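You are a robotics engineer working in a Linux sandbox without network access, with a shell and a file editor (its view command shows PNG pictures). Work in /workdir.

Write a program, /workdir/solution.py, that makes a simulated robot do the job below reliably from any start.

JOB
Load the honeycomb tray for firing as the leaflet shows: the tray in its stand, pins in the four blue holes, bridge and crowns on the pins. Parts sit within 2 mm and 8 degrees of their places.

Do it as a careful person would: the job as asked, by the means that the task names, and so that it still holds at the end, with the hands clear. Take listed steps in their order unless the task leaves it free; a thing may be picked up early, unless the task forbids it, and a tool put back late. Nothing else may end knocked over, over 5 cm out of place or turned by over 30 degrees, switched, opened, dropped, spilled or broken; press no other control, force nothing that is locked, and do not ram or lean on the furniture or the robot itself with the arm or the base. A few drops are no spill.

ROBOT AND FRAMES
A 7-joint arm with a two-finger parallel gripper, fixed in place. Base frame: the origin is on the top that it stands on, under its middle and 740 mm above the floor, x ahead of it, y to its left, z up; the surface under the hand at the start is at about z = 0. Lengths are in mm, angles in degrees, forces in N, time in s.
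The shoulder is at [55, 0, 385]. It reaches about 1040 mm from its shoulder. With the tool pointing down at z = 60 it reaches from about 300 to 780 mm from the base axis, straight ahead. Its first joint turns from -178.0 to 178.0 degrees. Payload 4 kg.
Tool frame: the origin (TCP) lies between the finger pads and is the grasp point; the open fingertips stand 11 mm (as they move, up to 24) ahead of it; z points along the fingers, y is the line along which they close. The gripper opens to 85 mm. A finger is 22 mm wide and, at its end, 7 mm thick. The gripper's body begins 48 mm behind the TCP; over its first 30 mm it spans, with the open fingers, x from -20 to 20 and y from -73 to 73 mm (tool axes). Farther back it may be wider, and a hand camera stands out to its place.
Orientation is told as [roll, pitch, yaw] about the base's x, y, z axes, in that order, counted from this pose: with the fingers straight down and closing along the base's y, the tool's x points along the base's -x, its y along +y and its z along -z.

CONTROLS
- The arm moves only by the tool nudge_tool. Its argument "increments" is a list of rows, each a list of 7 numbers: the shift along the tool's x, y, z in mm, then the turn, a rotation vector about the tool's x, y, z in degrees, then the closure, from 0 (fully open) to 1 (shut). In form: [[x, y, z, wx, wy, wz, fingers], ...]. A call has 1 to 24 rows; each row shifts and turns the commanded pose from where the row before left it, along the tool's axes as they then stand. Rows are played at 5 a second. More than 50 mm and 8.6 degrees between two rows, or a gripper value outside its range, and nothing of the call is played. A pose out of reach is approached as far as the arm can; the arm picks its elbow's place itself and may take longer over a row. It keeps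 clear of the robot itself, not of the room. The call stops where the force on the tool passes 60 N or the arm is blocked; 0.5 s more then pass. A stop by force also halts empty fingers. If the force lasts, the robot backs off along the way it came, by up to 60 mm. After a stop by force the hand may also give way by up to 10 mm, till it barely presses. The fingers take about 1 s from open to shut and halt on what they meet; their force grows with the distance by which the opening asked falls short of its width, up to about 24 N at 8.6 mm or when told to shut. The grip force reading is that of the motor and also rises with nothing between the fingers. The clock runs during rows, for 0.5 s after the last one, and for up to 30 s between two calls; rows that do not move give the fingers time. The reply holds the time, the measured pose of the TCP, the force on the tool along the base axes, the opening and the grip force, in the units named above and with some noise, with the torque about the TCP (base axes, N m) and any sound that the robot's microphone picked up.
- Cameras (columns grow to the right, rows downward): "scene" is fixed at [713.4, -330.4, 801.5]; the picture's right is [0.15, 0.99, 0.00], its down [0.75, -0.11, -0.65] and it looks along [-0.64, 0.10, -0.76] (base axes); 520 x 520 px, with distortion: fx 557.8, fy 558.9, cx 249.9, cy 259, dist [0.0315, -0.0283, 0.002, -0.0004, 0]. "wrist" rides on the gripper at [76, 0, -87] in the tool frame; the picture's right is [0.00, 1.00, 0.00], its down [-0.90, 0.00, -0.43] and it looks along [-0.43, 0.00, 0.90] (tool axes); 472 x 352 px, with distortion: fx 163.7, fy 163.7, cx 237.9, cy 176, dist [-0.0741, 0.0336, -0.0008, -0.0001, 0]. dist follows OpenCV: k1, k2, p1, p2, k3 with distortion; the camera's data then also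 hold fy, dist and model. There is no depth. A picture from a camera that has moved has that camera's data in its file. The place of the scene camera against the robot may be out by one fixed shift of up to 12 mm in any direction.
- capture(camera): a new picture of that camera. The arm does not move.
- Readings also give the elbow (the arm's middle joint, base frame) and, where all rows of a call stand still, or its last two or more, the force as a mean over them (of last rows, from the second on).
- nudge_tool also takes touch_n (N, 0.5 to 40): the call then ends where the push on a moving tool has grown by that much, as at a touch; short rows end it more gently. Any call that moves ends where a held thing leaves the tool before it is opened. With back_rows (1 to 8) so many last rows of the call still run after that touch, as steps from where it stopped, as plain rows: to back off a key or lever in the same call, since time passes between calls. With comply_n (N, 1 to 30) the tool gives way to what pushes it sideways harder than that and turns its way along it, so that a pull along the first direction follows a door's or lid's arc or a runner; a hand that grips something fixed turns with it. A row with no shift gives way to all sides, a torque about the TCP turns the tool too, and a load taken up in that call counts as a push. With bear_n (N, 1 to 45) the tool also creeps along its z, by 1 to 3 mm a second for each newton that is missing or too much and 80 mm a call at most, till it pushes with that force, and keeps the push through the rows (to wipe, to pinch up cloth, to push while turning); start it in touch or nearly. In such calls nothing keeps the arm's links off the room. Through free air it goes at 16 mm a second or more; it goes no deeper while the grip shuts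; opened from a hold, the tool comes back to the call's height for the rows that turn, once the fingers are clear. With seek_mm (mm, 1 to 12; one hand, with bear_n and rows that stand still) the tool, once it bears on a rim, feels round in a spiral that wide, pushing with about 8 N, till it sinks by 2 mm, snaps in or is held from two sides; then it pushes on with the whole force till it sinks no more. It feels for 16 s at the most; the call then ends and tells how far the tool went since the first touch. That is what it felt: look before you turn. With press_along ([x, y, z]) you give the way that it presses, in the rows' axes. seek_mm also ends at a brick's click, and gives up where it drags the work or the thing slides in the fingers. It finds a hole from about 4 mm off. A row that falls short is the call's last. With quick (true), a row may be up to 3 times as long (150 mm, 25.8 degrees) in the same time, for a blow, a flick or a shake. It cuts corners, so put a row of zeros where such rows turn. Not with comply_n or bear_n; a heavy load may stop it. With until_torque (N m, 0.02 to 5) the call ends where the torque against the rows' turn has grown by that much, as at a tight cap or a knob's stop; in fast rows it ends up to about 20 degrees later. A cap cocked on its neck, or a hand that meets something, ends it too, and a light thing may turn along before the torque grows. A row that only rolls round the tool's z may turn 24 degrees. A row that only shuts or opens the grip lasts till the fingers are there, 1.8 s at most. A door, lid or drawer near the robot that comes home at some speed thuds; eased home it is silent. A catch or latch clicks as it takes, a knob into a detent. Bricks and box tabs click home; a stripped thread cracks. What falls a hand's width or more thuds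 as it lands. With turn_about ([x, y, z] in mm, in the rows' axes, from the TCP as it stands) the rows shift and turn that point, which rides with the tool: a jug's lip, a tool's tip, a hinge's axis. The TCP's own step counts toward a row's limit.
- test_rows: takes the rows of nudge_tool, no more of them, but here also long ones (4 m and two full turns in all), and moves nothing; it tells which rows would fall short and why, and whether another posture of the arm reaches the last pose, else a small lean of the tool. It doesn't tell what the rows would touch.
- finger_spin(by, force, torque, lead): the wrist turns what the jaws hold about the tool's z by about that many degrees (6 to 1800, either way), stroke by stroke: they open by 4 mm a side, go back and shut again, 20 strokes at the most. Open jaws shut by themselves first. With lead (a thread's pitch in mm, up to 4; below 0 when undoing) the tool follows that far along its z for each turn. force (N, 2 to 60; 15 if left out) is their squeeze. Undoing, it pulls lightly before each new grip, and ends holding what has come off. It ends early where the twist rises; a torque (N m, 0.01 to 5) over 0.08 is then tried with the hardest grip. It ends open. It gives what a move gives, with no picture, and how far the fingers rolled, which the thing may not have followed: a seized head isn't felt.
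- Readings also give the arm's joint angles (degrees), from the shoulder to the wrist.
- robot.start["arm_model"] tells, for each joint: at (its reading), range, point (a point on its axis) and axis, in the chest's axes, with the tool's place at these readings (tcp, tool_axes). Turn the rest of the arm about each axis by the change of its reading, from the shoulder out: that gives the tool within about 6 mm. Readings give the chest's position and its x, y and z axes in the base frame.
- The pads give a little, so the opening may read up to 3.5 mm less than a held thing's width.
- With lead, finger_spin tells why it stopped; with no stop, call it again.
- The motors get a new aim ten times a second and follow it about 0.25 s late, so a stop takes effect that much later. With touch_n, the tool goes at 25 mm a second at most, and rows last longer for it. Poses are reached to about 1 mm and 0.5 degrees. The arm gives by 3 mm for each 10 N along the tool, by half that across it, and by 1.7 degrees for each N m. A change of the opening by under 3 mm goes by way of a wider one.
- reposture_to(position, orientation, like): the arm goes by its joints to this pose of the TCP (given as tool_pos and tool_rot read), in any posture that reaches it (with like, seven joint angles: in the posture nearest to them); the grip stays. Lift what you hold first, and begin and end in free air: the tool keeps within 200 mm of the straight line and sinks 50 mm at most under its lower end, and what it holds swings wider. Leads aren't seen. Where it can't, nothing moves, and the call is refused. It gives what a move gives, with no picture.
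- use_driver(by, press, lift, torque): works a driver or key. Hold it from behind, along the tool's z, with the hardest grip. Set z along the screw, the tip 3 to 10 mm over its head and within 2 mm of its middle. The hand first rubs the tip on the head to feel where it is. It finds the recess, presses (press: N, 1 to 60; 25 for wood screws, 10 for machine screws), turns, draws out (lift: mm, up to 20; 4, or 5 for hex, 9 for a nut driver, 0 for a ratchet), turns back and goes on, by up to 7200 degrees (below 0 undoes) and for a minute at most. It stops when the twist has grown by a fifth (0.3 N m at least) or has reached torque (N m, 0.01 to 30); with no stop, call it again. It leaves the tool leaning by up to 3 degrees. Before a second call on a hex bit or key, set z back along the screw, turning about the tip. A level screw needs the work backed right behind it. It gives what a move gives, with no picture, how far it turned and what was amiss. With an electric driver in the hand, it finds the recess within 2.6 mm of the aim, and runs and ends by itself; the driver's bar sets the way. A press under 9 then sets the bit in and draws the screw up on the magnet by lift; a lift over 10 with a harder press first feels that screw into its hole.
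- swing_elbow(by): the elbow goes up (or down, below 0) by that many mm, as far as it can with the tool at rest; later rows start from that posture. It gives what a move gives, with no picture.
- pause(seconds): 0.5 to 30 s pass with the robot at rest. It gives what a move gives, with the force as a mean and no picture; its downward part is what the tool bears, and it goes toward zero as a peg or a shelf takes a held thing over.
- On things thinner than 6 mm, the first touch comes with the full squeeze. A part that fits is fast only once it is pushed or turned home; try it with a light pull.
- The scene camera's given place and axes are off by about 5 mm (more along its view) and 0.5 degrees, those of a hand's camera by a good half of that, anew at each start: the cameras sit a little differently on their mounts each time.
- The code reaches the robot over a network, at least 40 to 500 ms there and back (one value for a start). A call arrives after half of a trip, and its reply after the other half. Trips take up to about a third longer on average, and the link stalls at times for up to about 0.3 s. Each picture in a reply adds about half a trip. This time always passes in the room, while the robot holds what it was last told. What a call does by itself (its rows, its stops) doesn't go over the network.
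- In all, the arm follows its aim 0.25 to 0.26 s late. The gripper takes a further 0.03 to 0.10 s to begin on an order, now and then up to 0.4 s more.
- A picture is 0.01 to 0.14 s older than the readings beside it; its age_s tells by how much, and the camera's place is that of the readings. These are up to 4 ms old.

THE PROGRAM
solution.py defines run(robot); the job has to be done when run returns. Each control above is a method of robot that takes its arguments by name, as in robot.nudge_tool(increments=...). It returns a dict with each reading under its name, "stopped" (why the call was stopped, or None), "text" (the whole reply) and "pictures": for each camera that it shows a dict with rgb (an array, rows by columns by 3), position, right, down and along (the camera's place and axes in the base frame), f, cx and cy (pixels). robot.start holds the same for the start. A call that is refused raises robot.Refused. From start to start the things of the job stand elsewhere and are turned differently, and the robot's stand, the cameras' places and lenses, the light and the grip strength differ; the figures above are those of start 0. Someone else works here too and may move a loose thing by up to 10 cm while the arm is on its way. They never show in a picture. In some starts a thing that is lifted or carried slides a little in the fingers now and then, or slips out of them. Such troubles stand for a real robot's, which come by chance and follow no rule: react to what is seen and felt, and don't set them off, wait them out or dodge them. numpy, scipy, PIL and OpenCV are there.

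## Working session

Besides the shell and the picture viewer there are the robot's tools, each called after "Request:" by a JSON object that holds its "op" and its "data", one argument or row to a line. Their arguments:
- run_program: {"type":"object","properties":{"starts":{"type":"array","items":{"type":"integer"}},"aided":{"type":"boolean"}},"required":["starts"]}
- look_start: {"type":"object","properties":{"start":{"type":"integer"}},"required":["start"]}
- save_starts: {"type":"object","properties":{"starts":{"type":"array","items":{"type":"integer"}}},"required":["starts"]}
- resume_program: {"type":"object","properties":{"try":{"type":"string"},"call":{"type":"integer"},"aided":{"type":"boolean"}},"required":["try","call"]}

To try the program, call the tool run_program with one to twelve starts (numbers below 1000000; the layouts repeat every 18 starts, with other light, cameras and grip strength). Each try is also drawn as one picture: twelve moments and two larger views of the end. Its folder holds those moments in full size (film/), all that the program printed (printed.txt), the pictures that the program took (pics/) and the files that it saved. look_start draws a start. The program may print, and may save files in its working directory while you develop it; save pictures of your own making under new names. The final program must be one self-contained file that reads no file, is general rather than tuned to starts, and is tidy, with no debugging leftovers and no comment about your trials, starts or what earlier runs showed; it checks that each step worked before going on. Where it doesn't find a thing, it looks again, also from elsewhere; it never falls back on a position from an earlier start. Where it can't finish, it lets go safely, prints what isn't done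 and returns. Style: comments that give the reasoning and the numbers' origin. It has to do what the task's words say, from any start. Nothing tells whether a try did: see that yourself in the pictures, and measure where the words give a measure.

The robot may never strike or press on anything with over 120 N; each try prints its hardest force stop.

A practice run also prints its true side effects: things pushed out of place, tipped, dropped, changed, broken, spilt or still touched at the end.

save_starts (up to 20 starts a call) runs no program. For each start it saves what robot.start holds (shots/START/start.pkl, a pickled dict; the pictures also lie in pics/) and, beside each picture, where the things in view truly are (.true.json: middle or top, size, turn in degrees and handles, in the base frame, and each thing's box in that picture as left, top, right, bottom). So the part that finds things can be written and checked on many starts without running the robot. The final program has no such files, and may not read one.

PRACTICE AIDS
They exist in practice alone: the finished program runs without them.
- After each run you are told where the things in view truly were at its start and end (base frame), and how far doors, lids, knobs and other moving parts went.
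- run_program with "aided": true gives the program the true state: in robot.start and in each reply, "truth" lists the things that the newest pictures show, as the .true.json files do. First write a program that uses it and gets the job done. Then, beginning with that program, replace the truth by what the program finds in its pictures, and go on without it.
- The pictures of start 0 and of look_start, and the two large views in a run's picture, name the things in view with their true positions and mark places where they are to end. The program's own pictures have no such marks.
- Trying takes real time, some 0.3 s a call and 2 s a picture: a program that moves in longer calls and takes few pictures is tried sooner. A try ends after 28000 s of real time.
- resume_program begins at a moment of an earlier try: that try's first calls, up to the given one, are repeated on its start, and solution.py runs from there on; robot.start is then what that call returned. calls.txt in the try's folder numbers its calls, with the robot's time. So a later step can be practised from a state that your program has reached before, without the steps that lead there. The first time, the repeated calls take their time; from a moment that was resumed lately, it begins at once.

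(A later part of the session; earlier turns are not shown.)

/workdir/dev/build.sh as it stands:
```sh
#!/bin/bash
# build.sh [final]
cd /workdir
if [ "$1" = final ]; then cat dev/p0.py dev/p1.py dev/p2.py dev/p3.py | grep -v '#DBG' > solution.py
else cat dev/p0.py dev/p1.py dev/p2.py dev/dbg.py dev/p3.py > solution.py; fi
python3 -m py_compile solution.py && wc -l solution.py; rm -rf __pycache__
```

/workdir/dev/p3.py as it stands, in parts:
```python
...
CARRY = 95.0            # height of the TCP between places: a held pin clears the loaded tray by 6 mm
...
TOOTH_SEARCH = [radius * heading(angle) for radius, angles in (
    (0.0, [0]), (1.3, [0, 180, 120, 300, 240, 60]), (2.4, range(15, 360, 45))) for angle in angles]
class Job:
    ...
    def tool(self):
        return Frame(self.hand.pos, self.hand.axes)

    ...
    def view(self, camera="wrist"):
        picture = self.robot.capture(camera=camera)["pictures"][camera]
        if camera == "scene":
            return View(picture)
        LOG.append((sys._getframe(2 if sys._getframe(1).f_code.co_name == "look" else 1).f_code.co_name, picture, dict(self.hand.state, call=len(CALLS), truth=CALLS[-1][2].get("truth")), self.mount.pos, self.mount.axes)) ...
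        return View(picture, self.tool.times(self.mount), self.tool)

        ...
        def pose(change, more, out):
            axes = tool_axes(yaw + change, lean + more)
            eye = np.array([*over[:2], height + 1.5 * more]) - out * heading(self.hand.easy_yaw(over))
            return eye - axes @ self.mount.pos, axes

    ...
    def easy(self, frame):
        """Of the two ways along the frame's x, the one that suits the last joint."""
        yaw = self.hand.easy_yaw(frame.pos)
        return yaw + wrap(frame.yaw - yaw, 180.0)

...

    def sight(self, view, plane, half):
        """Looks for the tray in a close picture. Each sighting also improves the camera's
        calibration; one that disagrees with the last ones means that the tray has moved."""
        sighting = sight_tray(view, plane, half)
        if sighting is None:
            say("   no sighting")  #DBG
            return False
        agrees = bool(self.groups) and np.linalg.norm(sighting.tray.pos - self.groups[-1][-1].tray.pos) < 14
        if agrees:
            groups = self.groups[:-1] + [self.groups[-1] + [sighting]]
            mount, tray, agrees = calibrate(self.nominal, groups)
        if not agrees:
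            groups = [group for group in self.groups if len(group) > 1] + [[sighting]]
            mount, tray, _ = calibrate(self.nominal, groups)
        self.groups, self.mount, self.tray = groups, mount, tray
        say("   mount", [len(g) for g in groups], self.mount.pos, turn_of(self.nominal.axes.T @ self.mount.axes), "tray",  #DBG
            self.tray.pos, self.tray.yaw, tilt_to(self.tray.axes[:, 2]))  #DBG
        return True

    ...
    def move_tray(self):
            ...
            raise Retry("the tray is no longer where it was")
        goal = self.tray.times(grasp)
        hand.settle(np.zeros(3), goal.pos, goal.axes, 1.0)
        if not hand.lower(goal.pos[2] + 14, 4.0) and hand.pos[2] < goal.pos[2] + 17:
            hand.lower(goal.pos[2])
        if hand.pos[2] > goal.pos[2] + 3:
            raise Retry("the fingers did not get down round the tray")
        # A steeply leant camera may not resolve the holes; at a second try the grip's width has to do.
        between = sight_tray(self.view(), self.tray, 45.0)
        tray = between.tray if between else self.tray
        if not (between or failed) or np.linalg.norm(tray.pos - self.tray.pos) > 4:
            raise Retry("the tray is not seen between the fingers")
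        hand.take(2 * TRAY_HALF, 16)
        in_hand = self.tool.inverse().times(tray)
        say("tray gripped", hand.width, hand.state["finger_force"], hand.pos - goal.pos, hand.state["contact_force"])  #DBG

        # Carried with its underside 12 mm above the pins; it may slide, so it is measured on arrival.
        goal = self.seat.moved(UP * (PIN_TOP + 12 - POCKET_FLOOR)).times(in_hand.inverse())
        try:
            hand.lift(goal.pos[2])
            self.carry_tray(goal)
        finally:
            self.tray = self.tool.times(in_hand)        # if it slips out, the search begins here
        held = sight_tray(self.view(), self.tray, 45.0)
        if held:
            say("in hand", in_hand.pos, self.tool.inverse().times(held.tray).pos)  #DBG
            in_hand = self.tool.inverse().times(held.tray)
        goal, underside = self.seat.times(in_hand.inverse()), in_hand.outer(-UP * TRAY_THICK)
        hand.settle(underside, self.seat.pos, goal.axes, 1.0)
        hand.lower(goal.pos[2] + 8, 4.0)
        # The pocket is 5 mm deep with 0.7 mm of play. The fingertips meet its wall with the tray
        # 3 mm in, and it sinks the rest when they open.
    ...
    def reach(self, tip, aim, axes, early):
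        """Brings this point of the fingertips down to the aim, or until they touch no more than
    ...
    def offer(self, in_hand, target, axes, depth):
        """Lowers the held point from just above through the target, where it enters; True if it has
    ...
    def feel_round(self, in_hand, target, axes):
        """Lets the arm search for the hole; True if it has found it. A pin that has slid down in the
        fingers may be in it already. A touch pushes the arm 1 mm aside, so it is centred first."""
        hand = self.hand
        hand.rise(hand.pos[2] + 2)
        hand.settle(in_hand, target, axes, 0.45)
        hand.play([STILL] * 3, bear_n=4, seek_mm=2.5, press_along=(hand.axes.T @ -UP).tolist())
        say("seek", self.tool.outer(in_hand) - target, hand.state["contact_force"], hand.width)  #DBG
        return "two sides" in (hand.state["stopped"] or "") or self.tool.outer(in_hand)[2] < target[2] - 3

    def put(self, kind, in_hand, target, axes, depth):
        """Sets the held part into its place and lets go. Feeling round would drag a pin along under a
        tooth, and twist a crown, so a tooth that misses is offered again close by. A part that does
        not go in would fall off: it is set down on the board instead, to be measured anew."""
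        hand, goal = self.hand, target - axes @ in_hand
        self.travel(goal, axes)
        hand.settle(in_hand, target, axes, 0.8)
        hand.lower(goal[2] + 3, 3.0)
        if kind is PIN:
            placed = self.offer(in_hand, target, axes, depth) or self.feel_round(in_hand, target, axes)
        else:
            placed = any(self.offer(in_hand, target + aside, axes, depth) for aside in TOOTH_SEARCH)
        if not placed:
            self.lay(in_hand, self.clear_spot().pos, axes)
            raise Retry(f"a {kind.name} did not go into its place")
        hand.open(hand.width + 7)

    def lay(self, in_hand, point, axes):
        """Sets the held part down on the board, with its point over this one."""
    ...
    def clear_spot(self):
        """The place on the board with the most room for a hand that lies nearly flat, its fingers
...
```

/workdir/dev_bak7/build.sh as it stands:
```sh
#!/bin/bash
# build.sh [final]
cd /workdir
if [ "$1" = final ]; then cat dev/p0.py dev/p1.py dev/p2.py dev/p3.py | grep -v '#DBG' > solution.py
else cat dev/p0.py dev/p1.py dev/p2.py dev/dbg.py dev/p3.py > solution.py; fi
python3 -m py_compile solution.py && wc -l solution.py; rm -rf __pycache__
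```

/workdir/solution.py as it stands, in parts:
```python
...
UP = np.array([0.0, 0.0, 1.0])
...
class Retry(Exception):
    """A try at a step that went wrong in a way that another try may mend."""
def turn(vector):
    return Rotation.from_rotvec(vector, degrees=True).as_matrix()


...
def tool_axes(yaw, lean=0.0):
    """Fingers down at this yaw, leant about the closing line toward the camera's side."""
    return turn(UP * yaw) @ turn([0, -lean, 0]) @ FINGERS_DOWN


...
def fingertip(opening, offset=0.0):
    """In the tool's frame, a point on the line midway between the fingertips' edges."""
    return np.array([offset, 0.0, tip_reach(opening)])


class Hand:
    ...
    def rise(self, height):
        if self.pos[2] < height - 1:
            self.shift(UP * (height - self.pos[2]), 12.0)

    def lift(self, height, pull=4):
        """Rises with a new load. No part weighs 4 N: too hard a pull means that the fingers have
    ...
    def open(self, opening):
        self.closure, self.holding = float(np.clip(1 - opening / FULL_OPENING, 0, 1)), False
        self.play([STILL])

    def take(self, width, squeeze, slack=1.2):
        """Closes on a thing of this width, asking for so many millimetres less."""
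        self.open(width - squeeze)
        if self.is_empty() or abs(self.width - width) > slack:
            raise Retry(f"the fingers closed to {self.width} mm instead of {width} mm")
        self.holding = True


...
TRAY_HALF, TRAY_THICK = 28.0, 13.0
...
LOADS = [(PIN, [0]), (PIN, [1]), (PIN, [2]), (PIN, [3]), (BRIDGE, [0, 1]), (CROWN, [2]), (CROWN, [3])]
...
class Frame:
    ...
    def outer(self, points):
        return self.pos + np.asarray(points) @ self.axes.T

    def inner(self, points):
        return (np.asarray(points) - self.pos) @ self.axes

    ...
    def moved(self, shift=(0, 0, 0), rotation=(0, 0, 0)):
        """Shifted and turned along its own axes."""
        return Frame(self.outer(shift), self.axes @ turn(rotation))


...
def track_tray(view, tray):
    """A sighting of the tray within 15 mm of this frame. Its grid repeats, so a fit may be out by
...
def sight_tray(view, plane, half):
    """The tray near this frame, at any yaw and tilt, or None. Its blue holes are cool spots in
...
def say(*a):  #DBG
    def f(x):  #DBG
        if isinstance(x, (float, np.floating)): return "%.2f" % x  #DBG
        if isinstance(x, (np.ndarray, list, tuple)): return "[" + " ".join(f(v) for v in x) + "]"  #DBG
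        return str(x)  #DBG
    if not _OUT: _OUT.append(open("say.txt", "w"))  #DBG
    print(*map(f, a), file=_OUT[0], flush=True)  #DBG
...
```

```bash
cd /workdir && cat dev/p2.py
```

```text
# ---------------------------------------------------------------- the things, in mm
# Sizes are the parts' own, measured in close pictures of them and of the leaflet.

BOARD_HALF = (200.0, 75.0)
BOARD_TOP = 6.0
LEAFLET_HALF, LEAFLET_TOP = 210.0, 275.0
LEAFLET_LEAN = 27.0                     # backward, from the vertical
STAND_RADIUS = 46.0
POCKET_HALF, POCKET_CUT = 28.7, 7.2     # the stand's pocket; two corners on its +y side are cut
POCKET_MID = 24.7                       # height of the middle of the pocket's wall
POCKET_FLOOR = 22.0
TRAY_HALF, TRAY_THICK = 28.0, 13.0
PITCH = 6.0
HOLES = np.array([[x, y, 0.0] for y in np.arange(-21, 22, PITCH) for x in np.arange(-21, 22, PITCH)])
BLUE_HOLES = np.array([[9.0, 15, 0], [-9, 15, 0], [15, -15, 0], [-15, -15, 0]])

# A "tooth" is a crown or the bridge. A crown's length lies across the board, on its post and on
# its pin; the bridge's lies along it.
Kind = collections.namedtuple("Kind", "name length width")
PIN, CROWN, BRIDGE = Kind("pin", 25.0, 4.8), Kind("crown", 9.6, 8.0), Kind("bridge", 26.0, 9.8)
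PIN_FOOT = 7.5                          # the narrow end, which goes into a hole
PIN_STANDS = PIN.length - PIN_FOOT      # above the tray
PIN_TOP = 32.0                          # of a pin in its socket
SOCKET_RADIUS = 6.5
TOOTH_HIGH = 9.0
TOOTH_RIM = 14.0                        # lower edge of a tooth on its posts
POST_FLOOR = TOOTH_RIM - 1.5            # the fingers' floor round a tooth that is still on its post
TOOTH_SINKS = 6.0                       # how far a pin reaches up into a tooth
CROWN_FLATS = 10.0                      # a crown's ends are blunt points, with flats at this angle
BRIDGE_FLATS = 1.5                      # the same for the bridge's long sides
CROWN_GROOVES = (2, 91, 180, 245, 299)  # in the tray's frame: the leaflet shows three cusps facing its -y

# The leaflet's steps after the tray, each with its blue holes: four pins, the bridge on the close
# pair by the cut corners, and a crown on each of the others.
LOADS = [(PIN, [0]), (PIN, [1]), (PIN, [2]), (PIN, [3]), (BRIDGE, [0, 1]), (CROWN, [2]), (CROWN, [3])]


# ---------------------------------------------------------------- pictures

class Frame:
    """A position and three axes (columns)."""

    def __init__(self, pos, axes):
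        self.pos, self.axes = np.array(pos, float), axes

    @classmethod
    def level(cls, pos, yaw=0.0):
        return cls(pos, turn(UP * yaw))

    @property
    def yaw(self):
        return bearing(self.axes[:, 0])

    def outer(self, points):
        return self.pos + np.asarray(points) @ self.axes.T

    def inner(self, points):
        return (np.asarray(points) - self.pos) @ self.axes

    def times(self, other):
        return Frame(self.outer(other.pos), self.axes @ other.axes)

    def inverse(self):
        return Frame(-self.pos @ self.axes, self.axes.T)

    def moved(self, shift=(0, 0, 0), rotation=(0, 0, 0)):
        """Shifted and turned along its own axes."""
        return Frame(self.outer(shift), self.axes @ turn(rotation))


def camera_of(picture):
    axes = np.column_stack([picture["right"], picture["down"], picture["along"]])
    return Frame(picture["position"], Rotation.from_matrix(axes).as_matrix())


def grid(half, step):
    """Points of a plane, row by row, round its origin; half is a number or (x, y)."""
    xs, ys = (np.arange(-h + step / 2, h, step) for h in np.broadcast_to(half, 2))
    x, y = np.meshgrid(xs, ys)
    return np.dstack([x, y, np.zeros_like(x)])


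class View:
    """A picture, its lens and its camera's place."""

    def __init__(self, picture, camera=None, tool=None):
        self.rgb = picture["rgb"].astype(np.float32)
        self.camera, self.tool = camera or camera_of(picture), tool
        self.focal = np.array([picture["f"], picture.get("fy", picture["f"])])
        self.centre = np.array([picture["cx"], picture["cy"]])
        self.dist = picture.get("dist", np.zeros(5))

    def pixels(self, points, camera=None):
        local = (camera or self.camera).inner(points)
        depth = np.maximum(local[..., 2], 1.0)
        x, y = local[..., 0] / depth, local[..., 1] / depth
        k1, k2, p1, p2, k3 = self.dist
        r = np.minimum(x * x + y * y, 5.0)          # the lens polynomial holds only in the picture
        gain = 1 + r * (k1 + r * (k2 + r * k3))
        bent = [x * gain + 2 * p1 * x * y + p2 * (r + 2 * x * x),
                y * gain + p1 * (r + 2 * y * y) + 2 * p2 * x * y]
        return np.stack(bent, -1) * self.focal + self.centre

    def colours(self, points):
        at = self.pixels(points).astype(np.float32)
        return np.maximum(cv2.remap(self.rgb, at[..., 0], at[..., 1], cv2.INTER_CUBIC), 0)

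    def plan(self, frame, half, step):
        """The picture laid flat on the frame's xy plane, to scale."""
        return self.colours(frame.outer(grid(half, step)))


def blur(image, sigma):
    return cv2.GaussianBlur(image.astype(np.float32), (0, 0), sigma)


def light(rgb):
    """Brightness as a logarithm, so that differences do not depend on the exposure."""
    return np.log(rgb.mean(-1) + 8)


def warmth(rgb):
    """Yellow against blue, as a logarithm: a colour cast only adds a constant."""
    return np.log(rgb[..., :2].mean(-1) + 8) - np.log(rgb[..., 2] + 8)


def peak(score):
    return np.unravel_index(np.argmax(score), score.shape)


def correlate(image, pattern, least):
    """Normalised correlation that fades where the image varies by less than 'least'."""
    pattern = (pattern - pattern.mean()) / pattern.std() / pattern.size
    flat = np.full_like(pattern, 1 / pattern.size)
    match, mean, square = (cv2.matchTemplate(a, b, cv2.TM_CCORR)
                           for a, b in ((image, pattern), (image, flat), (image * image, flat)))
    return match / np.sqrt(np.maximum(square - mean * mean, 0) + least ** 2)


def find_board(view, around, half, yaws, step):
    """The board is a rectangle bluer than the table along all four of its edges.
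    Gives its frame and the share of its outline that shows this."""
    best = (-np.inf, None)
    along, across = (round(h / step) for h in BOARD_HALF)
    gap = max(1, round(3 / step))
    for yaw in yaws:
        frame = Frame.level([*around[:2], BOARD_TOP], yaw)
        warm = blur(warmth(view.plan(frame, half, step)), 0.7 * gap)
        # 0.1 is about half the step in warmth from board to table; tanh keeps stronger edges,
        # of other things, from counting for more
        rise_x = np.tanh((np.roll(warm, -gap, 1) - np.roll(warm, gap, 1)) / 0.1)
        rise_y = np.tanh((np.roll(warm, -gap, 0) - np.roll(warm, gap, 0)) / 0.1)
        ends, sides = cv2.blur(rise_x, (1, 2 * across + 1)), cv2.blur(rise_y, (2 * along + 1, 1))
        score = (np.roll(ends, -along, 1) - np.roll(ends, along, 1)
                 + np.roll(sides, -across, 0) - np.roll(sides, across, 0)) / 4
        score[:across] = score[-across:] = score[:, :along] = score[:, -along:] = -1
        at = peak(score)
        if score[at] > best[0]:
            best = (score[at], frame.moved(grid(half, step)[at]))
    return best[1], best[0]


def find_leaflet(view, board):
    """The leaflet's foot is the nearest long straight edge beyond which the table turns paper
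    white. Gives a frame in the middle of that edge, its y pointing into the leaflet, or None."""
    found, half, step = [], (160.0, 330.0), 2.0
    for yaw in board.yaw + np.r_[np.arange(-30, 31, 1.5), np.arange(150, 211, 1.5)]:
        frame = Frame.level([*board.pos[:2], 0], yaw)
        rgb = view.plan(frame, half, step)
        blue = np.log(rgb[..., 2] + 8)
        rise = np.clip((blue[3:] - blue[:-3]) / 0.15, -1, 1) * (rgb[:-3].mean(-1) > 35)
        score, ys = rise.mean(1), grid(half, step)[1:-2, 0, 1]
        score[ys < BOARD_HALF[1] + 15] = 0
        found += [(score[i], ys[i], frame) for i in np.flatnonzero(score > 0.45)]
    if not found:
        return None
    top = max(score for score, _, _ in found)
    nearest = min(y for score, y, _ in found if score > 0.75 * top)
    _, y, frame = max((f for f in found if f[1] < nearest + 8), key=lambda f: f[0])
    # The middle is where the leaflet's length covers the most of that edge; the dark fingers hide some.
    blue = np.log(view.plan(frame.moved([0, y, 0]), (400.0, 10.0), step)[..., 2] + 8)
    rise = np.clip((blue[-5:].max(0) - blue[:2].mean(0)) / 0.15, 0, 1)
    seen = blue.min(0) > np.median(blue[0]) - 0.4
    cover = np.convolve((rise - 0.6) * seen, np.ones(round(2 * LEAFLET_HALF / step)), "valid")
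    return frame.moved([(np.argmax(cover) - len(cover) // 2) * step, y, 0], [-LEAFLET_LEAN, 0, 0])


def spot_tray(view, around, half, allowed):
    """The tray in a picture from afar, where only its rim and blue holes show: the best fit of
    its pattern, in brightness and warmth, among the allowed places, and how good it is (to 1)."""
    fine, step, inner = 0.25, 2.0, TRAY_HALF - 1
    x, y, _ = np.moveaxis(grid(inner, fine), -1, 0)
    hole = (abs(x % PITCH - 3) < 1.85) & (abs(y % PITCH - 3) < 1.85) & (abs(x) < 24) & (abs(y) < 24)
    blue = np.any([(abs(x - bx) < 3) & (abs(y - by) < 3) for bx, by, _ in BLUE_HOLES], 0)
    size, best = round(2 * inner / step), (-np.inf, None)
    bright, warm = (cv2.resize(blur(layer, 2 / fine), (size, size), interpolation=cv2.INTER_AREA)
                    for layer in (1.0 - (hole | blue), 1.0 - blue))
    for yaw in range(0, 360, 10):
        frame = Frame.level([*around[:2], TRAY_THICK + 3], yaw)
        rgb, middles = view.plan(frame, half, step), frame.outer(grid(half - inner + step / 2, step))
        score = (correlate(blur(np.log(rgb[..., 0] + 8), 0.7), bright, 0.04)
                 + correlate(blur(warmth(rgb), 0.7), warm, 0.02)) / 2 * allowed(middles)
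        at = peak(score)
        if score[at] > best[0]:
            best = (score[at], middles[at])
    return best[1], best[0]


def see_holes(view, tray):
    """The holes that show, and their pixels. Each hole's offset is the phase of the darkness
    in its cell; darkness is clipped so that lit and unlit hole walls count alike."""
    step, cell = 0.25, 24
    red = view.plan(tray, 27.0, step)[..., 0]
    top = blur(cv2.dilate(red, np.ones((cell + 1, cell + 1))), 10)
    dark = np.clip(1 - red / (top + 1), 0.1, 0.5)[12:-12, 12:-12]
    cells = dark.reshape(8, cell, 8, cell).transpose(0, 2, 1, 3).reshape(64, cell, cell)
    wave = np.exp(2j * np.pi * np.arange(-3 + step / 2, 3, step) / PITCH) / cell
    phases = np.column_stack([cells.mean(1) @ wave, cells.mean(2) @ wave])
    shows = abs(phases).min(1) > 0.02
    offsets = np.column_stack([np.angle(phases) * PITCH / (2 * np.pi), np.zeros(64)])
    return HOLES[shows], view.pixels(tray.outer((HOLES + offsets)[shows]))


def fit_pose(view, frame, points, pixels):
    """The frame, moved so that these of its points fall on these pixels, and the median miss."""
    fit = least_squares(lambda x: (view.pixels(frame.moved(x[:3], x[3:]).outer(points)) - pixels).ravel(),
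                        np.zeros(6), loss="soft_l1", f_scale=0.3, max_nfev=40)
    return frame.moved(fit.x[:3], fit.x[3:]), np.median(abs(fit.fun))


class Sighting:
    """The tray's full pose from one close picture and a guess good to 2 mm, with the holes that
    gave it. A good fit misses them by about 0.15 px."""

    def __init__(self, view, tray):
        self.view, self.tray, self.miss = view, tray, np.inf
        for _ in range(4):
            self.holes, self.pixels = see_holes(view, self.tray)
            if len(self.holes) < 30:
                self.miss = np.inf
                break
            self.tray, self.miss = fit_pose(view, self.tray, self.holes, self.pixels)
        self.good = self.miss < 0.4


def track_tray(view, tray):
    """A sighting of the tray within 15 mm of this frame. Its grid repeats, so a fit may be out by
    whole holes; the right place then shows at least half a row more of them."""
    sighting = Sighting(view, tray)
    place = max((sighting.tray.moved(shift) for shift in grid(2.5 * PITCH, PITCH).reshape(-1, 3)),
                key=lambda place: len(see_holes(view, place)[0]))
    other = Sighting(view, place)
    return other if len(other.holes) >= len(sighting.holes) + 4 else sighting


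def spots(level, step, radius, least):
    """The cells where the level peaks and tops all of a ring round it by 'least', best first."""
    size = round(radius / step)
    ring = cv2.circle(np.zeros((2 * size + 1,) * 2, np.uint8), (size, size), size, 1)
    lead = level - cv2.dilate(level, ring)
    cells = np.argwhere((lead > least) & (level == cv2.dilate(level, np.ones((size + 1,) * 2))))
    return sorted(map(tuple, cells), key=lambda cell: -lead[cell])


def sight_tray(view, plane, half):
    """The tray near this frame, at any yaw and tilt, or None. Its blue holes are cool spots in
    warm surroundings, and their trapezium fits only one way round."""
    step, model = 0.5, np.column_stack([BLUE_HOLES[:, :2], np.ones(4)])
    cool = -blur(warmth(view.plan(plane, half, step)), 1.5 / step)
    marks = [grid(half, step)[cell] for cell in spots(cool, step, 7.5, 0.08)[:6]]
    sightings = []
    for four in map(np.array, itertools.permutations(marks, 4)):
        affine = np.linalg.lstsq(model, four, rcond=None)[0]
        left, scales, right = np.linalg.svd(affine[:2, :2])
        if (abs(model @ affine - four).max() > 1.5 or np.linalg.det(affine[:2, :2]) < 0
                or scales[0] > 1.5 or scales[1] < 0.55):
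            continue
        flat = plane.moved(affine[2], UP * bearing((left @ right)[0]))
        # a flat thing tilted toward or away from the camera looks much alike: try both
        for tilt in (0, 25, -25):
            guess = flat.moved(rotation=tilt * np.array([*left[:, 0], 0]))
            guess = fit_pose(view, guess, BLUE_HOLES, view.pixels(plane.outer(four)))[0]
            sightings.append(Sighting(view, guess))
    return min((s for s in sightings if s.good), key=lambda s: s.miss, default=None)


def pocket_outline():
    """Points along the pocket's walls, clear of the corners, and the outward normal at each."""
    h, c = POCKET_HALF, POCKET_HALF - POCKET_CUT
    corners = np.array([[-h, -h, 0], [h, -h, 0], [h, c, 0], [c, h, 0], [-c, h, 0], [-h, c, 0]])
    points, normals = [], []
    for start, end in zip(corners, np.roll(corners, -1, 0)):
        way, length = unit(end - start), np.linalg.norm(end - start)
        for distance in np.linspace(2.5, length - 2.5, max(6, int(length / 2.5))):
            points.append(start + way * distance)
            normals.append(np.cross(way, UP))
    return np.array(points), np.array(normals)


def fit_pocket(view, guess):
    """Seen from above its middle, the pocket's walls are thin dark lines. Gives the pocket's
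    level frame, +y toward the cut corners, or None."""
    points, normals = pocket_outline()
    step, half, best = 0.5, 44.0, (-np.inf, None)
    pattern = np.zeros((128, 128), np.float32)
    for column, row, _ in np.round((points + 32) / step - 0.5).astype(int):
        pattern[row, column] = 1
    pattern = blur(pattern, 1.5)
    for yaw in (quarter + small for quarter in (0, 90, 180, 270) for small in (-3, 0, 3)):
        frame = guess.moved(rotation=UP * yaw)
        image = light(view.plan(frame, half, step))
        lines = cv2.morphologyEx(image, cv2.MORPH_BLACKHAT, np.ones((9, 9)))
        score = cv2.matchTemplate(np.minimum(lines, 0.25), pattern, cv2.TM_CCOEFF_NORMED)
        row, col = peak(score)
        if score[row, col] > best[0]:
            best = (score[row, col], frame.moved([col * step + 32 - half, row * step + 32 - half, 0]))
    pocket, across = best[1], np.arange(-3.0, 3.01, 0.1)
    for _ in range(3):
        lines = pocket.outer(points[:, None] + normals[:, None] * across[:, None])
        profiles = cv2.blur(light(view.colours(lines)), (5, 1))
        depth = np.minimum(profiles[:, :-24], profiles[:, 24:]) - profiles[:, 12:-12]
        offset, strength = across[12:-12][depth.argmax(1)], depth.max(1)
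        use = strength > 0.06
        if use.sum() < 0.45 * len(points):
            return None
        # unknowns: shift, turn (radians) and the walls' common offset, which takes up depth errors
        design = np.column_stack([normals[:, :2], np.cross(points, normals)[:, 2], np.ones(len(points))])
        x = least_squares(lambda x: (design @ x - offset)[use], np.zeros(4), loss="cauchy", f_scale=0.2).x
        pocket = pocket.moved([x[0], x[1], 0], UP * np.degrees(x[2]))
    pocket.info = (best[0], use.mean(), x[3], np.median(abs(design @ x - offset)[use]))  #DBG
    return pocket if np.median(abs(design @ x - offset)[use]) < 0.3 else None


def calibrate(nominal, groups):
    """Fits the hand camera's mount to groups of sightings in which the tray lay still. Gives the
    mount, the tray's last pose, and whether all agree. Errors are scaled by what is usual: 0.5 px
    for a hole, 0.17 mm for a reading of the tool, and for the mount 0.3 degrees, 2.5 mm sideways
    and 4 mm along its view."""
    sightings = [(number, s) for number, group in enumerate(groups) for s in group]
    first_jitter = 6 + 6 * len(groups)

    def unpack(x):
        frames = [nominal] + [group[-1].tray for group in groups]
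        return [frame.moved(d[:3], d[3:]) for frame, d in zip(frames, x[:first_jitter].reshape(-1, 6))]

    def errors(x):
        mount, *trays = unpack(x)
        parts = [x[:3] / [2.5, 2.5, 4.0], x[3:6] / 0.3, x[first_jitter:] / 0.17]
        for (number, s), jitter in zip(sightings, x[first_jitter:].reshape(-1, 3)):
            camera = Frame(s.view.tool.pos + jitter, s.view.tool.axes).times(mount)
            parts.append((s.view.pixels(trays[number].outer(s.holes), camera) - s.pixels).ravel() / 0.5)
        return np.concatenate(parts)

    fit = least_squares(errors, np.zeros(first_jitter + 3 * len(sightings)), method="lm")
    mount, *trays = unpack(fit.x)
    last = fit.fun[-sightings[-1][1].pixels.size:]
    agrees = np.abs(fit.x[first_jitter:]).max() < 0.8 and np.median(abs(last)) < 1.0
    return mount, trays[-1], agrees


def weighted_middle(weight, points):
    return np.tensordot(weight, points, 2) / weight.sum()


def find_pin_tops(view, frame, half):
    """The tops of upright pins in the frame's plane. In blue light such a top is a small spot,
    brighter than the holder or the yellow tray 4.5 mm round it."""
    step, tops = 0.25, []
    points, blue = frame.outer(grid(half, step)), view.plan(frame, half, step)[..., 2]
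    for row, col in spots(blur(np.log(blue + 8), 0.7 / step), step, 4.5, 0.2):
        near = np.s_[max(row - 12, 0):row + 13, max(col - 12, 0):col + 13]
        top = weighted_middle(np.maximum(blue[near] - 0.75 * blue[near].max(), 0), points[near])
        if all(np.linalg.norm(top - other) > 8 for other in tops):      # else a glint on its side
            tops.append(top)
    return tops


def has_pin(view, tray, hole):
    """Whether a pin's top shows over this hole. A pin leans by up to 1.5 mm in its hole."""
    top = tray.moved(hole + UP * PIN_STANDS)
    return any(np.linalg.norm(pin - top.pos) < 2.5 for pin in find_pin_tops(view, top, 9.0))


def find_stray_pins(view, tray):
    """Frames at the tops of pins that stand in plain holes."""
    plane = tray.moved(UP * PIN_STANDS)
    tops = [plane.inner(top) for top in find_pin_tops(view, plane, TRAY_HALF + 2)]
    return [plane.moved(top) for top in tops if abs(top).max() < HOLES.max() + PITCH / 2
            and np.linalg.norm(top - BLUE_HOLES, axis=1).min() > PITCH - 2]


def has_tooth(view, tray, hole):
    """Whether a tooth hides the pin in this hole. Porcelain is about 0.05 less warm than the
    tray; a bare pin or a blue hole is 0.2 less."""
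    plain = np.median(warmth(view.plan(tray, 24.0, 0.5)))
    over = warmth(view.plan(tray.moved(hole + UP * PIN_STANDS), (3.0, 3.5), 0.5))
    return np.percentile(over, 15) > plain - 0.12


def find_shapes(level, frame, half, step, least):
    """The patches of a plan in which the level tops 'least', if they lie whole within it. Gives
    for each its frame (x along its length), its length, its width and its level summed over it."""
    points, shapes = grid(half, step), []
    count, labels, stats, _ = cv2.connectedComponentsWithStats((level > least).astype(np.uint8))
    for label in range(1, count):
        left, top, wide, high, area = stats[label]
        if min(left, top, level.shape[1] - left - wide, level.shape[0] - top - high) < 1 or area * step ** 2 < 12:
            continue
        inside = labels == label
        # The outline runs at about half the patch's own level, however bright that is.
        weight = np.clip(level / np.percentile(level[inside], 75), 0.3, 0.6) - 0.3
        weight *= cv2.dilate(inside.astype(np.uint8), np.ones((5, 5)))
        middle = weighted_middle(weight, points)
        spread = (points - middle)[..., :2]
        sizes, ways = np.linalg.eigh(weighted_middle(weight, spread[..., None] * spread[..., None, :]))
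        width, length = np.sqrt(13 * sizes)              # 12 for a rectangle, 16 for an ellipse
        yaw = wrap(bearing(ways[:, 1]), 180.0)
        shapes.append((frame.moved(middle, UP * yaw), length, width, level[inside].sum() * step ** 2))
    return shapes


def disc(radius, step):
    return cv2.getStructuringElement(cv2.MORPH_ELLIPSE, (2 * round(radius / step) + 1,) * 2)


def pin_outline(view, frame, half, step):
    """A plan that is 1 on a lying pin and 0 round it. A pin is a narrow ridge, bright in blue; it is
    scaled by its own brightness nearby, because the hand may shade one end."""
    blue = blur(np.log(view.plan(frame, half, step)[..., 2] + 8), 0.3 / step)
    ridge = cv2.morphologyEx(blue, cv2.MORPH_TOPHAT, disc(4, step))
    return ridge / np.maximum(cv2.dilate(ridge, disc(4, step)), 0.3)


def find_on_board(view, frame, half, kind):
    """Frames of the teeth or lying pins of this kind whose middles are in the frame's plane.
    Porcelain is yellow against the blue-grey board; the measure is linear in the colours, so that
    blur does not shift the outline."""
    step = 0.25
    if kind is PIN:
        level, least = pin_outline(view, frame, half, step), 0.5
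    else:
        rgb = view.plan(frame, half, step)
        rgb /= np.median(rgb.reshape(-1, 3), 0)
        level, least = blur(rgb[..., :2].mean(-1) - rgb[..., 2], 0.5 / step), 0.15
    return [part for part, length, width, _ in find_shapes(level, frame, half, step, least)
            if abs(length - kind.length) < 4.5 and abs(width - kind.width) < 3]


def find_new(before, after, frame, half, darker):
    """What has turned brighter or warmer, or else darker, between two pictures from one place, as (amount,
    frame). It must also stand out from what lies round it, which a shadow that has gone does not. Blurring
    by 2 mm takes out the tray's holes, and 1 mm of leeway the edges that shift between pictures."""
    def layers(view):
        rgb = blur(np.log(view.plan(frame, half, step) + 8), 2 / step)
        return np.dstack([-rgb[..., 0], -rgb[..., 1]] if darker else [rgb, 1.5 * (rgb[..., 0] - rgb[..., 2])])

    step = 0.5
    old, new = layers(before), layers(after)
    gain = new - cv2.dilate(old, disc(1, step)) - np.median(new - old, (0, 1))
    level = np.minimum(gain, cv2.morphologyEx(new, cv2.MORPH_TOPHAT, np.ones((41, 41)))).max(-1)
    for view in (before, after):        # leave out the fingers' half, and the blur from the picture's edges
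        column, row = np.moveaxis(view.pixels(frame.outer(grid(half, step))), -1, 0)
        level[(row > view.centre[1]) | (row < 8) | (column < 8) | (column > view.rgb.shape[1] - 9)] = 0
    return [(amount, part) for part, length, _, amount in find_shapes(level, frame, half, step, 0.06)
            if length < 1.5 * BRIDGE.length]


def pin_way(view, pin):
    """The bearing of a lying pin's foot: the way round in which its silhouette fits better."""
    step = 0.25
    x, y, _ = np.moveaxis(grid((15.0, 4.0), step), -1, 0)
    radius = np.interp(x, [-12.5, -4, 5, 5.1, 12.5], [1.6, 2.4, 2.4, 1.5, 1.5], left=0, right=0)
    silhouette = blur(abs(y) < radius, 0.6 / step)
    fits = [correlate(pin_outline(view, pin.moved(rotation=UP * way), (17.0, 8.0), step), silhouette, 0.01).max()
            for way in (0, 180)]
    say("   pin fits", fits)  #DBG
    return pin.yaw + 180.0 * np.argmax(fits)


def fit_grooves(view, guess):
    """A crown's frame from the grooves in its top, given a guess that is good to 2 mm and, but for
    a half turn, to 20 degrees. Also gives how well they fit (to 1) and how clearly they show."""
    step, yaws = 0.25, np.r_[-20:21, 160:201]
    dark = cv2.morphologyEx(blur(light(view.plan(guess, 5.5, step)), 1.0), cv2.MORPH_BLACKHAT, disc(1, step))
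    x, y, _ = np.moveaxis(grid(3.5, step), -1, 0)
    radius, angles = np.hypot(x, y), np.degrees(np.arctan2(y, x))[..., None] - CROWN_GROOVES
    ring = (radius > 1.5) & (radius < 3.3)      # farther out, the tray's holes would pass for grooves
    patterns = [np.exp(-(radius * np.radians(abs(wrap(angles - yaw)).min(-1)) / 0.5) ** 2) for yaw in yaws]
    fits = np.array([cv2.matchTemplate(dark, np.float32(pattern), cv2.TM_CCOEFF_NORMED, mask=np.float32(ring))
                     for pattern in patterns])
    fits[~np.isfinite(fits)] = 0
    best, row, col = peak(fits)
    fit, contrast = fits[best, row, col], dark[row:row + len(ring), col:col + len(ring)][ring].std()
    return guess.moved(grid(2 + step / 2, step)[row, col], UP * yaws[best]), fit, fit ** 2 * contrast


def tooth_way(view, tooth, kind, any_way):
    """The bearing from a lying tooth's cusps to its rim, or None if it stands upright. From above,
    an upright tooth has grooves all round its middle, a lying one a single notch between its cusps,
    and one on its cusps a dark hollow; any way suits that, as long as it is across a bridge."""
    step = 0.25
    ends = [tooth.moved([x, 0, 3]) for x in ((9, -9) if kind is BRIDGE else (0,))]
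    turns = np.array([90, 270]) if kind is BRIDGE else np.arange(0, 360, 5)
    points = grid(6.0, step)
    radius = np.linalg.norm(points, axis=-1)
    top = np.mean([light(view.plan(end, 6.0, step)) for end in ends], 0)
    hollow = top[abs(radius - 3.25) < 0.25].mean() - top[radius < 1.5].mean()
    dark = cv2.morphologyEx(top, cv2.MORPH_BLACKHAT, disc(1.75, step))
    grooves = min(dark[(radius < 3) & (points @ heading(side) > 0.8)].mean() for side in range(0, 360, 15))
    say("   stance hollow", hollow, "grooves", 100 * grooves)  #DBG
    if hollow > 0.14:                   # 0.25 or more on its cusps, else 0.05 or less
        return min(tooth.yaw + turns, key=lambda way: abs(wrap(way - any_way)))
    if grooves > 0.016:                 # about 0.04 upright, up to 0.012 lying
        return None

    def notch(angle):
        strip = np.mean([light(view.plan(end.moved(2.9 * heading(angle), UP * angle), (1.25, 2.625), step))
                         for end in ends], 0)
        return cv2.morphologyEx(strip, cv2.MORPH_BLACKHAT, np.ones((15, 1)))[6:-6].mean()

    return tooth.yaw + max(turns, key=notch) + 180.0
```

```bash
cd /workdir && ls -d runs/066* && cat runs/066*50*/say.txt | cut -c1-220 | head -90; cat dev/force.sh dev/x_force.py dev/x_miss.py dev/b4.sh
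```

```text
runs/066_start41
runs/066_start42
runs/066_start43
runs/066_start46
runs/066_start47
runs/066_start48
runs/066_start49
runs/066_start50
board [-533.41 483.30 6.00] 69.00 0.35
board [150.53 -320.15 6.00] 135.00 0.63
board [150.53 -318.73 6.00] 135.00 0.71
leaflet [[-46.00 181.00 -6.00] 135.00]
tray? wrist [325.11 -312.00 16.00] 0.70
   mount [1] [76.80 0.63 -87.90] [0.00 -0.00 -0.00] tray [325.14 -312.00 13.47] 105.88 [0.07 -0.70 0.00]
   mount [2] [76.57 3.97 -87.79] [-0.06 0.17 0.06] tray [321.85 -314.24 13.31] 105.95 [0.32 0.05 -0.00]
   mount [3] [76.72 3.66 -87.84] [-0.11 0.25 0.02] tray [321.78 -314.13 13.32] 105.98 [0.25 -0.08 0.00]
   mount [4] [76.72 3.69 -86.79] [-0.11 0.27 -0.02] tray [321.80 -314.12 12.24] 106.02 [0.05 -0.20 0.00]
seated? None 0.20
   pocket [[145.48 -321.90 24.70] 135.19 [0.82 1.00 -0.05 0.06]]
   pocket [[145.01 -321.57 24.70] 135.17 [0.81 1.00 -0.10 0.10]]
holders [pin [[-85.94 34.76 32.00] [-118.02 34.72 32.00] [-149.81 34.70 32.00] [-182.15 33.97 32.00]]] [crown [[90.12 34.81 18.50] [130.57 34.80 18.50]]] [bridge [[110.90 -25.66 18.50]]]
grasp [0 0] 9.70
   mount [5] [76.71 3.46 -86.30] [-0.10 0.21 0.29] tray [321.81 -314.01 11.89] 105.74 [-0.17 -0.11 0.00]
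tray gripped 55.90 31.70 [0.01 0.18 0.03] [-0.50 0.20 0.40]
in hand [-0.06 0.16 9.23] [0.11 -0.25 9.32]
tray down [-0.02 0.11 2.18] [0.50 -0.20 0.50]
   mount [5 1] [76.71 3.46 -86.31] [-0.10 0.21 0.29] tray [145.25 -321.51 33.85] 135.22 [0.75 0.60 -0.00]
   mount [5 2] [76.65 3.38 -86.31] [-0.07 0.24 0.28] tray [145.31 -321.61 33.95] 135.32 [-0.06 0.44 0.00]
   mount [5 3] [76.67 3.39 -86.31] [-0.08 0.23 0.28] tray [145.31 -321.63 34.21] 135.30 [-0.29 0.32 0.00]
   mount [5 4] [76.63 3.47 -86.61] [-0.06 0.22 0.26] tray [145.32 -321.62 34.64] 135.32 [-0.23 0.15 0.00]
seated? [0.02 -0.13 -0.36] 0.28
inspect [0.00 0.00 0.00 0.00] [0.17 -0.02 0.00] -0.09 0.08
pin [-85.91 34.22 32.00] [0.37 0.40 -0.00] 0.00
gripped 4.90 29.60 [0.85 -0.39 33.00] [-0.40 0.40 -0.30] [[-44.00 1]]
over [0.33 0.07 3.07]
down [0.33 -0.03 -7.63] [-0.40 -0.10 0.20] 4.90
inspect [1.00 0.00 0.00 0.00] [0.59 -0.17 0.00] -0.54 0.11
pin [-117.94 34.25 32.00] [0.28 0.39 0.00] 0.00
gripped 4.60 28.80 [-0.54 -0.32 33.20] [0.10 -0.50 -0.40] [[-45.00 0]]
over [-0.14 -0.03 3.26]
down [0.06 0.07 -7.74] [0.00 0.80 1.30] 4.60
inspect [1.00 1.00 0.00 0.00] [1.01 -0.16 0.00] -0.65 0.11
pin [-150.19 34.21 32.00] [0.62 0.08 0.00] 0.00
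gripped 4.80 29.50 [-0.02 -0.29 33.40] [0.40 -1.20 0.50] [[-45.00 0]]
over [0.19 -0.15 5.35]
down [0.35 0.10 3.65] [0.00 0.20 0.30] 3.70
  ! 124  the tool went since the first touch: [-1.3, -0.1, 1.9]
seek [-1.32 -0.33 5.46] [0.50 -2.00 3.30] 3.30
   laid [-0.52 -0.73 18.20] [0.20 0.40 1.60]
RETRY a pin did not go into its place [269.00 -392.70 58.60] [-137.67 -37.69 58.60]
RETRY the tray is no longer where it was [81.00 -279.70 109.20] [75.17 15.34 109.20]
   no sighting
tray? wrist [271.75 -414.89 16.00] 0.58
   mount [5 4 1] [76.63 3.47 -86.61] [-0.06 0.22 0.26] tray [269.76 -413.61 17.45] 137.07 [1.72 0.34 -0.00]
   mount [5 4 2] [76.59 3.53 -86.62] [-0.05 0.20 0.25] tray [269.73 -413.58 17.53] 137.14 [0.44 -0.27 0.00]
   mount [5 4 3] [76.37 3.45 -86.69] [0.01 0.23 0.28] tray [269.63 -413.70 17.54] 137.11 [0.17 -0.70 0.00]
   mount [5 4 4] [76.27 3.47 -87.11] [0.05 0.22 0.28] tray [269.63 -413.68 18.30] 137.12 [0.09 -0.22 0.00]
seated? [-153.12 -21.95 -16.34] 0.24
   pocket [[145.30 -321.57 24.70] 134.89 [0.82 1.00 0.05 0.06]]
   pocket [[145.06 -321.40 24.70] 135.01 [0.76 0.90 -0.05 0.05]]
grasp [0 0] 9.70
   no sighting
RETRY the tray is no longer where it was [269.40 -413.00 95.60] [-152.31 -23.62 95.60]
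   mount [5 4 5] [76.27 3.39 -87.13] [0.05 0.25 0.28] tray [269.66 -413.66 18.30] 137.13 [0.20 -0.15 0.00]
   mount [5 4 6] [76.15 3.43 -87.21] [0.09 0.24 0.26] tray [269.69 -413.68 18.30] 137.20 [0.11 -0.21 0.00]
   mount [5 4 7] [75.99 3.38 -87.31] [0.13 0.27 0.25] tray [269.64 -413.71 18.31] 137.19 [0.08 -0.26 0.00]
   no sighting
seated? [-153.20 -22.93 -16.69] 0.27
   pocket [[144.91 -321.31 24.70] 134.96 [0.82 1.00 0.09 0.10]]
   pocket [[145.08 -321.46 24.70] 134.89 [0.79 1.00 0.01 0.11]]
grasp [270 0] 9.40
   no sighting
RETRY the tray is no longer where it was [270.30 -411.80 95.40] [-152.10 -25.10 95.40]
   mount [5 4 8] [75.91 3.41 -87.27] [0.16 0.25 0.26] tray [269.63 -413.70 18.30] 137.18 [0.14 -0.21 0.00]
   mount [5 4 9] [75.93 3.43 -87.25] [0.16 0.26 0.24] tray [269.61 -413.72 18.26] 137.21 [0.11 -0.28 0.00]
   mount [5 4 10] [75.86 3.42 -87.29] [0.19 0.26 0.23] tray [269.60 -413.72 18.24] 137.21 [0.13 -0.35 0.00]
   no sighting
seated? [-153.36 -23.03 -16.76] 0.37
   pocket [[145.13 -321.66 24.70] 135.02 [0.81 1.00 0.05 0.06]]
   pocket [[145.13 -321.32 24.70] 134.98 [0.82 1.00 -0.01 0.10]]
grasp [90 0] 8.80
   no sighting
RETRY the tray is no longer where it was [270.10 -413.80 95.10] [-153.37 -23.55 95.10]
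   no sighting
tray? wrist [271.51 -414.77 16.00] 0.57
   mount [5 4 11] [75.84 3.47 -87.30] [0.19 0.24 0.23] tray [269.60 -413.72 18.25] 137.20 [0.18 -0.24 0.00]
   mount [5 4 12] [75.86 3.48 -87.30] [0.19 0.25 0.21] tray [269.58 -413.73 18.22] 137.22 [0.18 -0.28 0.00]
   mount [5 4 13] [75.89 3.48 -87.30] [0.18 0.25 0.20] tray [269.59 -413.70 18.16] 137.22 [0.23 -0.30 0.00]
   no sighting
seated? [-153.21 -22.80 -16.84] 0.38
   pocket [[145.16 -321.20 24.70] 135.07 [0.82 1.00 0.14 0.07]]
   pocket [[145.13 -321.46 24.70] 134.88 [0.73 0.85 -0.00 0.10]]
grasp [0 8] -0.70
   no sighting
RETRY the tray is no longer where it was [272.40 -416.10 94.70] [-156.62 -23.55 94.70]
   mount [5 4 14] [75.88 3.56 -87.31] [0.18 0.22 0.20] tray [269.59 -413.71 18.18] 137.21 [0.31 -0.23 0.00]
   mount [5 4 15] [75.88 3.56 -87.31] [0.19 0.22 0.18] tray [269.59 -413.72 18.18] 137.23 [0.28 -0.28 0.00]
   mount [5 4 16] [75.81 3.60 -87.33] [0.21 0.21 0.20] tray [269.60 -413.74 18.19] 137.20 [0.27 -0.32 0.00]
#!/bin/bash
# force.sh pin crown bridge tray
cd /workdir; bash dev/build.sh
sed "s/__PIN__/$1/g;s/__CROWN__/$2/g;s/__BRIDGE__/$3/g;s/__TRAY__/$4/g" dev/x_force.py >> solution.py


# practice experiment: let go of parts on the way, to exercise the recovery
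RNG = np.random.default_rng()
DROPS = {"pin": __PIN__, "crown": __CROWN__, "bridge": __BRIDGE__, "tray": __TRAY__}
_put, _carry, _lp, _lt = Job.put, Job.carry_tray, Job.load_pin, Job.load_tooth
NOW = [None]
def let_fall(self, goal, axes):
    hand = self.hand
    rows = hand.rows_to([(goal, axes)], 30.0)[:19]
    k = RNG.integers(0, len(rows) + 1)
    opened = float(1 - (hand.width + 3.5) / 85)
    inc = [[float(v) for v in r] + [hand.closure if i < k else opened] for i, r in enumerate([STILL] + rows[:k + 2] + [STILL] * 3)]
    hand.state = self.robot.nudge_tool(increments=inc[:24])
    hand.closure, hand.holding = opened, False
    say("FORCED DROP", NOW[0], k, len(rows))
    for t in hand.state.get("truth") or []:
        if NOW[0] in t["name"] and "stand" not in t["name"]: say("      is", BF.inner(t["centre"]), t["yaw"], t["tilt"])
    raise Retry("dropped")
def put(self, kind, in_hand, target, axes, depth):
    if DROPS[NOW[0]] > 0:
        DROPS[NOW[0]] -= 1
        let_fall(self, np.array([*(target - axes @ in_hand)[:2], CARRY]), axes)
    return _put(self, kind, in_hand, target, axes, depth)
def carry(self, goal):
    if DROPS["tray"] > 0:
        DROPS["tray"] -= 1; NOW[0] = "tray"
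        let_fall(self, goal.pos, goal.axes)
    return _carry(self, goal)
SEEN = set()
def lp(self, hole):
    NOW[0] = "pin"
    if tuple(hole) not in SEEN: DROPS["pin"] = int(RNG.random() < __PIN__)
    SEEN.add(tuple(hole)); return _lp(self, hole)
def lt(self, kind, holes):
    NOW[0] = kind.name
    if (kind.name, holes.tobytes()) not in SEEN: DROPS[kind.name] = int(RNG.random() < (__CROWN__ if kind is CROWN else __BRIDGE__))
    SEEN.add((kind.name, holes.tobytes())); return _lt(self, kind, holes)
Job.put, Job.carry_tray, Job.load_pin, Job.load_tooth = put, carry, lp, lt


# practice experiment: aim wrong on purpose, to exercise the search for the way in
RNG = np.random.default_rng()
_put = Job.put
SEEN = set()
def put(self, kind, in_hand, target, axes, depth):
    key = len(self.missing)
    off = np.zeros(3)
    if key not in SEEN and (key <= 3 or RNG.random() < __PINS__):
        off = RNG.uniform(__LO__, __HI__) * heading(RNG.uniform(0, 360))
    SEEN.add(key)
    say("MISS", self.missing[0][0].name, np.linalg.norm(off), off, self.hand.state["time"])
    return _put(self, kind, in_hand, target + off, axes, depth)
Job.put = put
#!/bin/bash
python3 - "$@" <<'P'
import sys,re,glob
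for d in sorted(glob.glob('/workdir/runs/'+sys.argv[1]+'*')):
    out=d.split('/')[-1]
    for l in open(d+'/say.txt'):
        l=re.sub(r'(\.\d)\d',r'\1',l.strip())
        if l.startswith('MISS'): out+='\n  '+l[5:].split(']')[0][:-4]+']'
        elif l.startswith('down'): out+=' '+l.split(']')[0].split()[-1]
        elif l.startswith('seek'): out+=' '+l.split(']')[0]+']'
        elif 'first touch' in l: out+=' <'+re.sub(r'.*?(stopped in row \d+: )?(.{0,24}).*the tool went.*',r'\2',l[6:])+'>'
        elif l.startswith('RETRY'): out+=' X<'+l[6:].split('[')[0][:32]+'>'
        elif l.startswith('BOARD'): out+=' BOARDMOVED'
        elif l.startswith('spot'): out+=' RECOVER'
        elif l.startswith('inspect'): out+=' ='+''.join(v[0] for v in l.split(']')[0][9:].split())
    print(out)
P
```

```bash
cd /workdir && mkdir -p dev_bak9 && cp dev/p*.py dev_bak9/ && python3 - <<'P'
import re
s=open('dev/p3.py').read()
def rep(a,b,n=1):
    global s
    assert s.count(a)==n,(a,s.count(a))
    s=s.replace(a,b)
rep('''    def sight(self, view, plane, half):
        """Looks for the tray in a close picture. Each sighting also improves the camera's
        calibration; one that disagrees with the last ones means that the tray has moved."""
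        sighting = sight_tray(view, plane, half)
''','''    def make_out(self, view, plane, half):
        """A sighting of the tray near this frame, or None. Pins may hide its blue holes, so a tray
        that has some is also followed by its grid, from its last pose."""
        sighting = sight_tray(view, plane, half)
        if sighting is None and len(self.missing) < len(LOADS):
            sighting = track_tray(view, self.tray)
        return sighting if sighting and sighting.good else None

    def sight(self, view, plane, half):
        """Looks for the tray in a close picture. Each sighting also improves the camera's
        calibration; one that disagrees with the last ones means that the tray has moved."""
        sighting = self.make_out(view, plane, half)
''')
rep("between = sight_tray(self.view(), self.tray, 45.0)","between = self.make_out(self.view(), self.tray, 45.0)")
rep("held = sight_tray(self.view(), self.tray, 45.0)","held = self.make_out(self.view(), self.tray, 45.0)")
rep('''        """Lets the arm search for the hole; True if it has found it. A pin that has slid down in the
        fingers may be in it already. A touch pushes the arm 1 mm aside, so it is centred first."""
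''','''        """Lets the arm search for the hole. A touch pushes the arm 1 mm aside, so it is centred first."""
''')
rep('''        return "two sides" in (hand.state["stopped"] or "") or self.tool.outer(in_hand)[2] < target[2] - 3
''','')
rep('''        """Sets the held part into its place and lets go. Feeling round would drag a pin along under a
        tooth, and twist a crown, so a tooth that misses is offered again close by. A part that does
        not go in would fall off: it is set down on the board instead, to be measured anew."""
''','''        """Sets the held part into its place and lets go; the next inspection tells whether it is there.
        A pin is never drawn back: if it has slid down in the fingers it touches early though it is in
        its hole, and canted there it would lift the tray. Feeling round would drag a pin along under a
        tooth, and twist a crown, so a tooth that misses is offered again close by. One that does not
        go on would fall off: it is set down on the board instead, to be measured anew."""
''')
rep('''            placed = self.offer(in_hand, target, axes, depth) or self.feel_round(in_hand, target, axes)
        else:
            placed = any(self.offer(in_hand, target + aside, axes, depth) for aside in TOOTH_SEARCH)
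        if not placed:
            self.lay(in_hand, self.clear_spot().pos, axes)
            raise Retry(f"a {kind.name} did not go into its place")
''','''            if not self.offer(in_hand, target, axes, depth):
                self.feel_round(in_hand, target, axes)
        elif not any(self.offer(in_hand, target + aside, axes, depth) for aside in TOOTH_SEARCH):
            self.lay(in_hand, self.clear_spot().pos, axes)
            raise Retry(f"a {kind.name} did not go onto its pin")
''')
open('dev/p3.py','w').write(s)
P
cat > dev/x_unseat.py <<'P'


# practice experiment: take the tray out of its stand once it has pins, to exercise seating it again
RNG = np.random.default_rng()
WHEN = [int(RNG.integers(1, 5))]
_inspect = Job.inspect
def inspect(self):
    _inspect(self)
    if WHEN and len(LOADS) - len(self.missing) >= WHEN[0]:
        say("UNSEAT at", WHEN.pop())
        hand = self.hand
        axes = tool_axes(self.easy(self.tray))
        spot = self.clear_spot().pos
        hand.open(68)
        aim = self.tray.pos - UP * 6
        self.reach(fingertip(56), aim, axes, 2.5)
        hand.take(56, 16)
        point = self.tool.inner(self.tray.pos - UP * TRAY_THICK)
        hand.lift(CARRY + 10, 12)
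        self.lay(point, spot, turn(UP * RNG.uniform(-30, 30)) @ axes)
        hand.rise(CARRY)
        _inspect(self)
Job.inspect = inspect
P
bash dev/build.sh && cat dev/x_unseat.py >> solution.py; grep -n "RESULT\|TWIST\|grooves" runs/066_start41/say.txt | cut -c1-160 | head -20
```

```text
1656 solution.py
59:grooves 0 0.09 0.78 4.16 [-0.00 -0.25 0.00] [0.00]
60:grooves 0 -1.91 0.81 3.23 [-0.00 -0.25 0.00] [-1.00]
61:TWIST -13.40 -13.00 [145.00 -301.00 51.00] 0 [-0.40 0.30 -1.20]
62:TWIST -168.51 -169.00 [166.00 -322.00 51.00] 0 [-1.10 -0.90 0.10]
64:grooves 0 -14.13 0.84 3.35 [-0.25 0.75 0.00] [-13.00]
65:grooves 45 -14.13 0.89 3.89 [-0.25 0.50 0.00] [-13.00]
66:grooves -45 -16.13 0.72 2.30 [0.25 0.25 0.00] [-13.00]
68:grooves 0 -0.16 0.83 3.36 [0.25 0.50 0.00] [0.00]
69:grooves 0 -169.16 0.89 3.54 [0.75 0.50 0.00] [-169.00]
70:grooves 45 -167.16 0.81 4.03 [0.50 0.25 0.00] [-169.00]
71:grooves -45 -172.16 0.52 1.21 [0.25 0.25 0.00] [-169.00]
73:grooves 0 -0.08 0.76 2.86 [0.25 0.50 0.00] [0.00]
74:grooves 0 -0.08 0.83 3.88 [0.00 0.00 0.00] [-2.00]
75:RESULT [[0.00 0] [-2.00 0]]
76:TWIST -172.71 -174.00 [145.00 -300.00 51.00] 1 [-0.30 -0.40 -1.00]
77:TWIST -174.36 -176.00 [167.00 -322.00 51.00] 0 [-0.30 0.80 1.00]
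79:grooves 0 -173.16 0.90 3.83 [0.75 0.25 0.00] [-174.00]
80:grooves 45 -173.16 0.86 3.86 [0.75 -0.25 0.00] [-174.00]
81:grooves -45 -176.16 0.61 2.87 [1.50 -0.25 0.00] [-174.00]
83:grooves 0 -2.36 0.84 4.01 [0.75 0.25 0.00] [-2.00]
```

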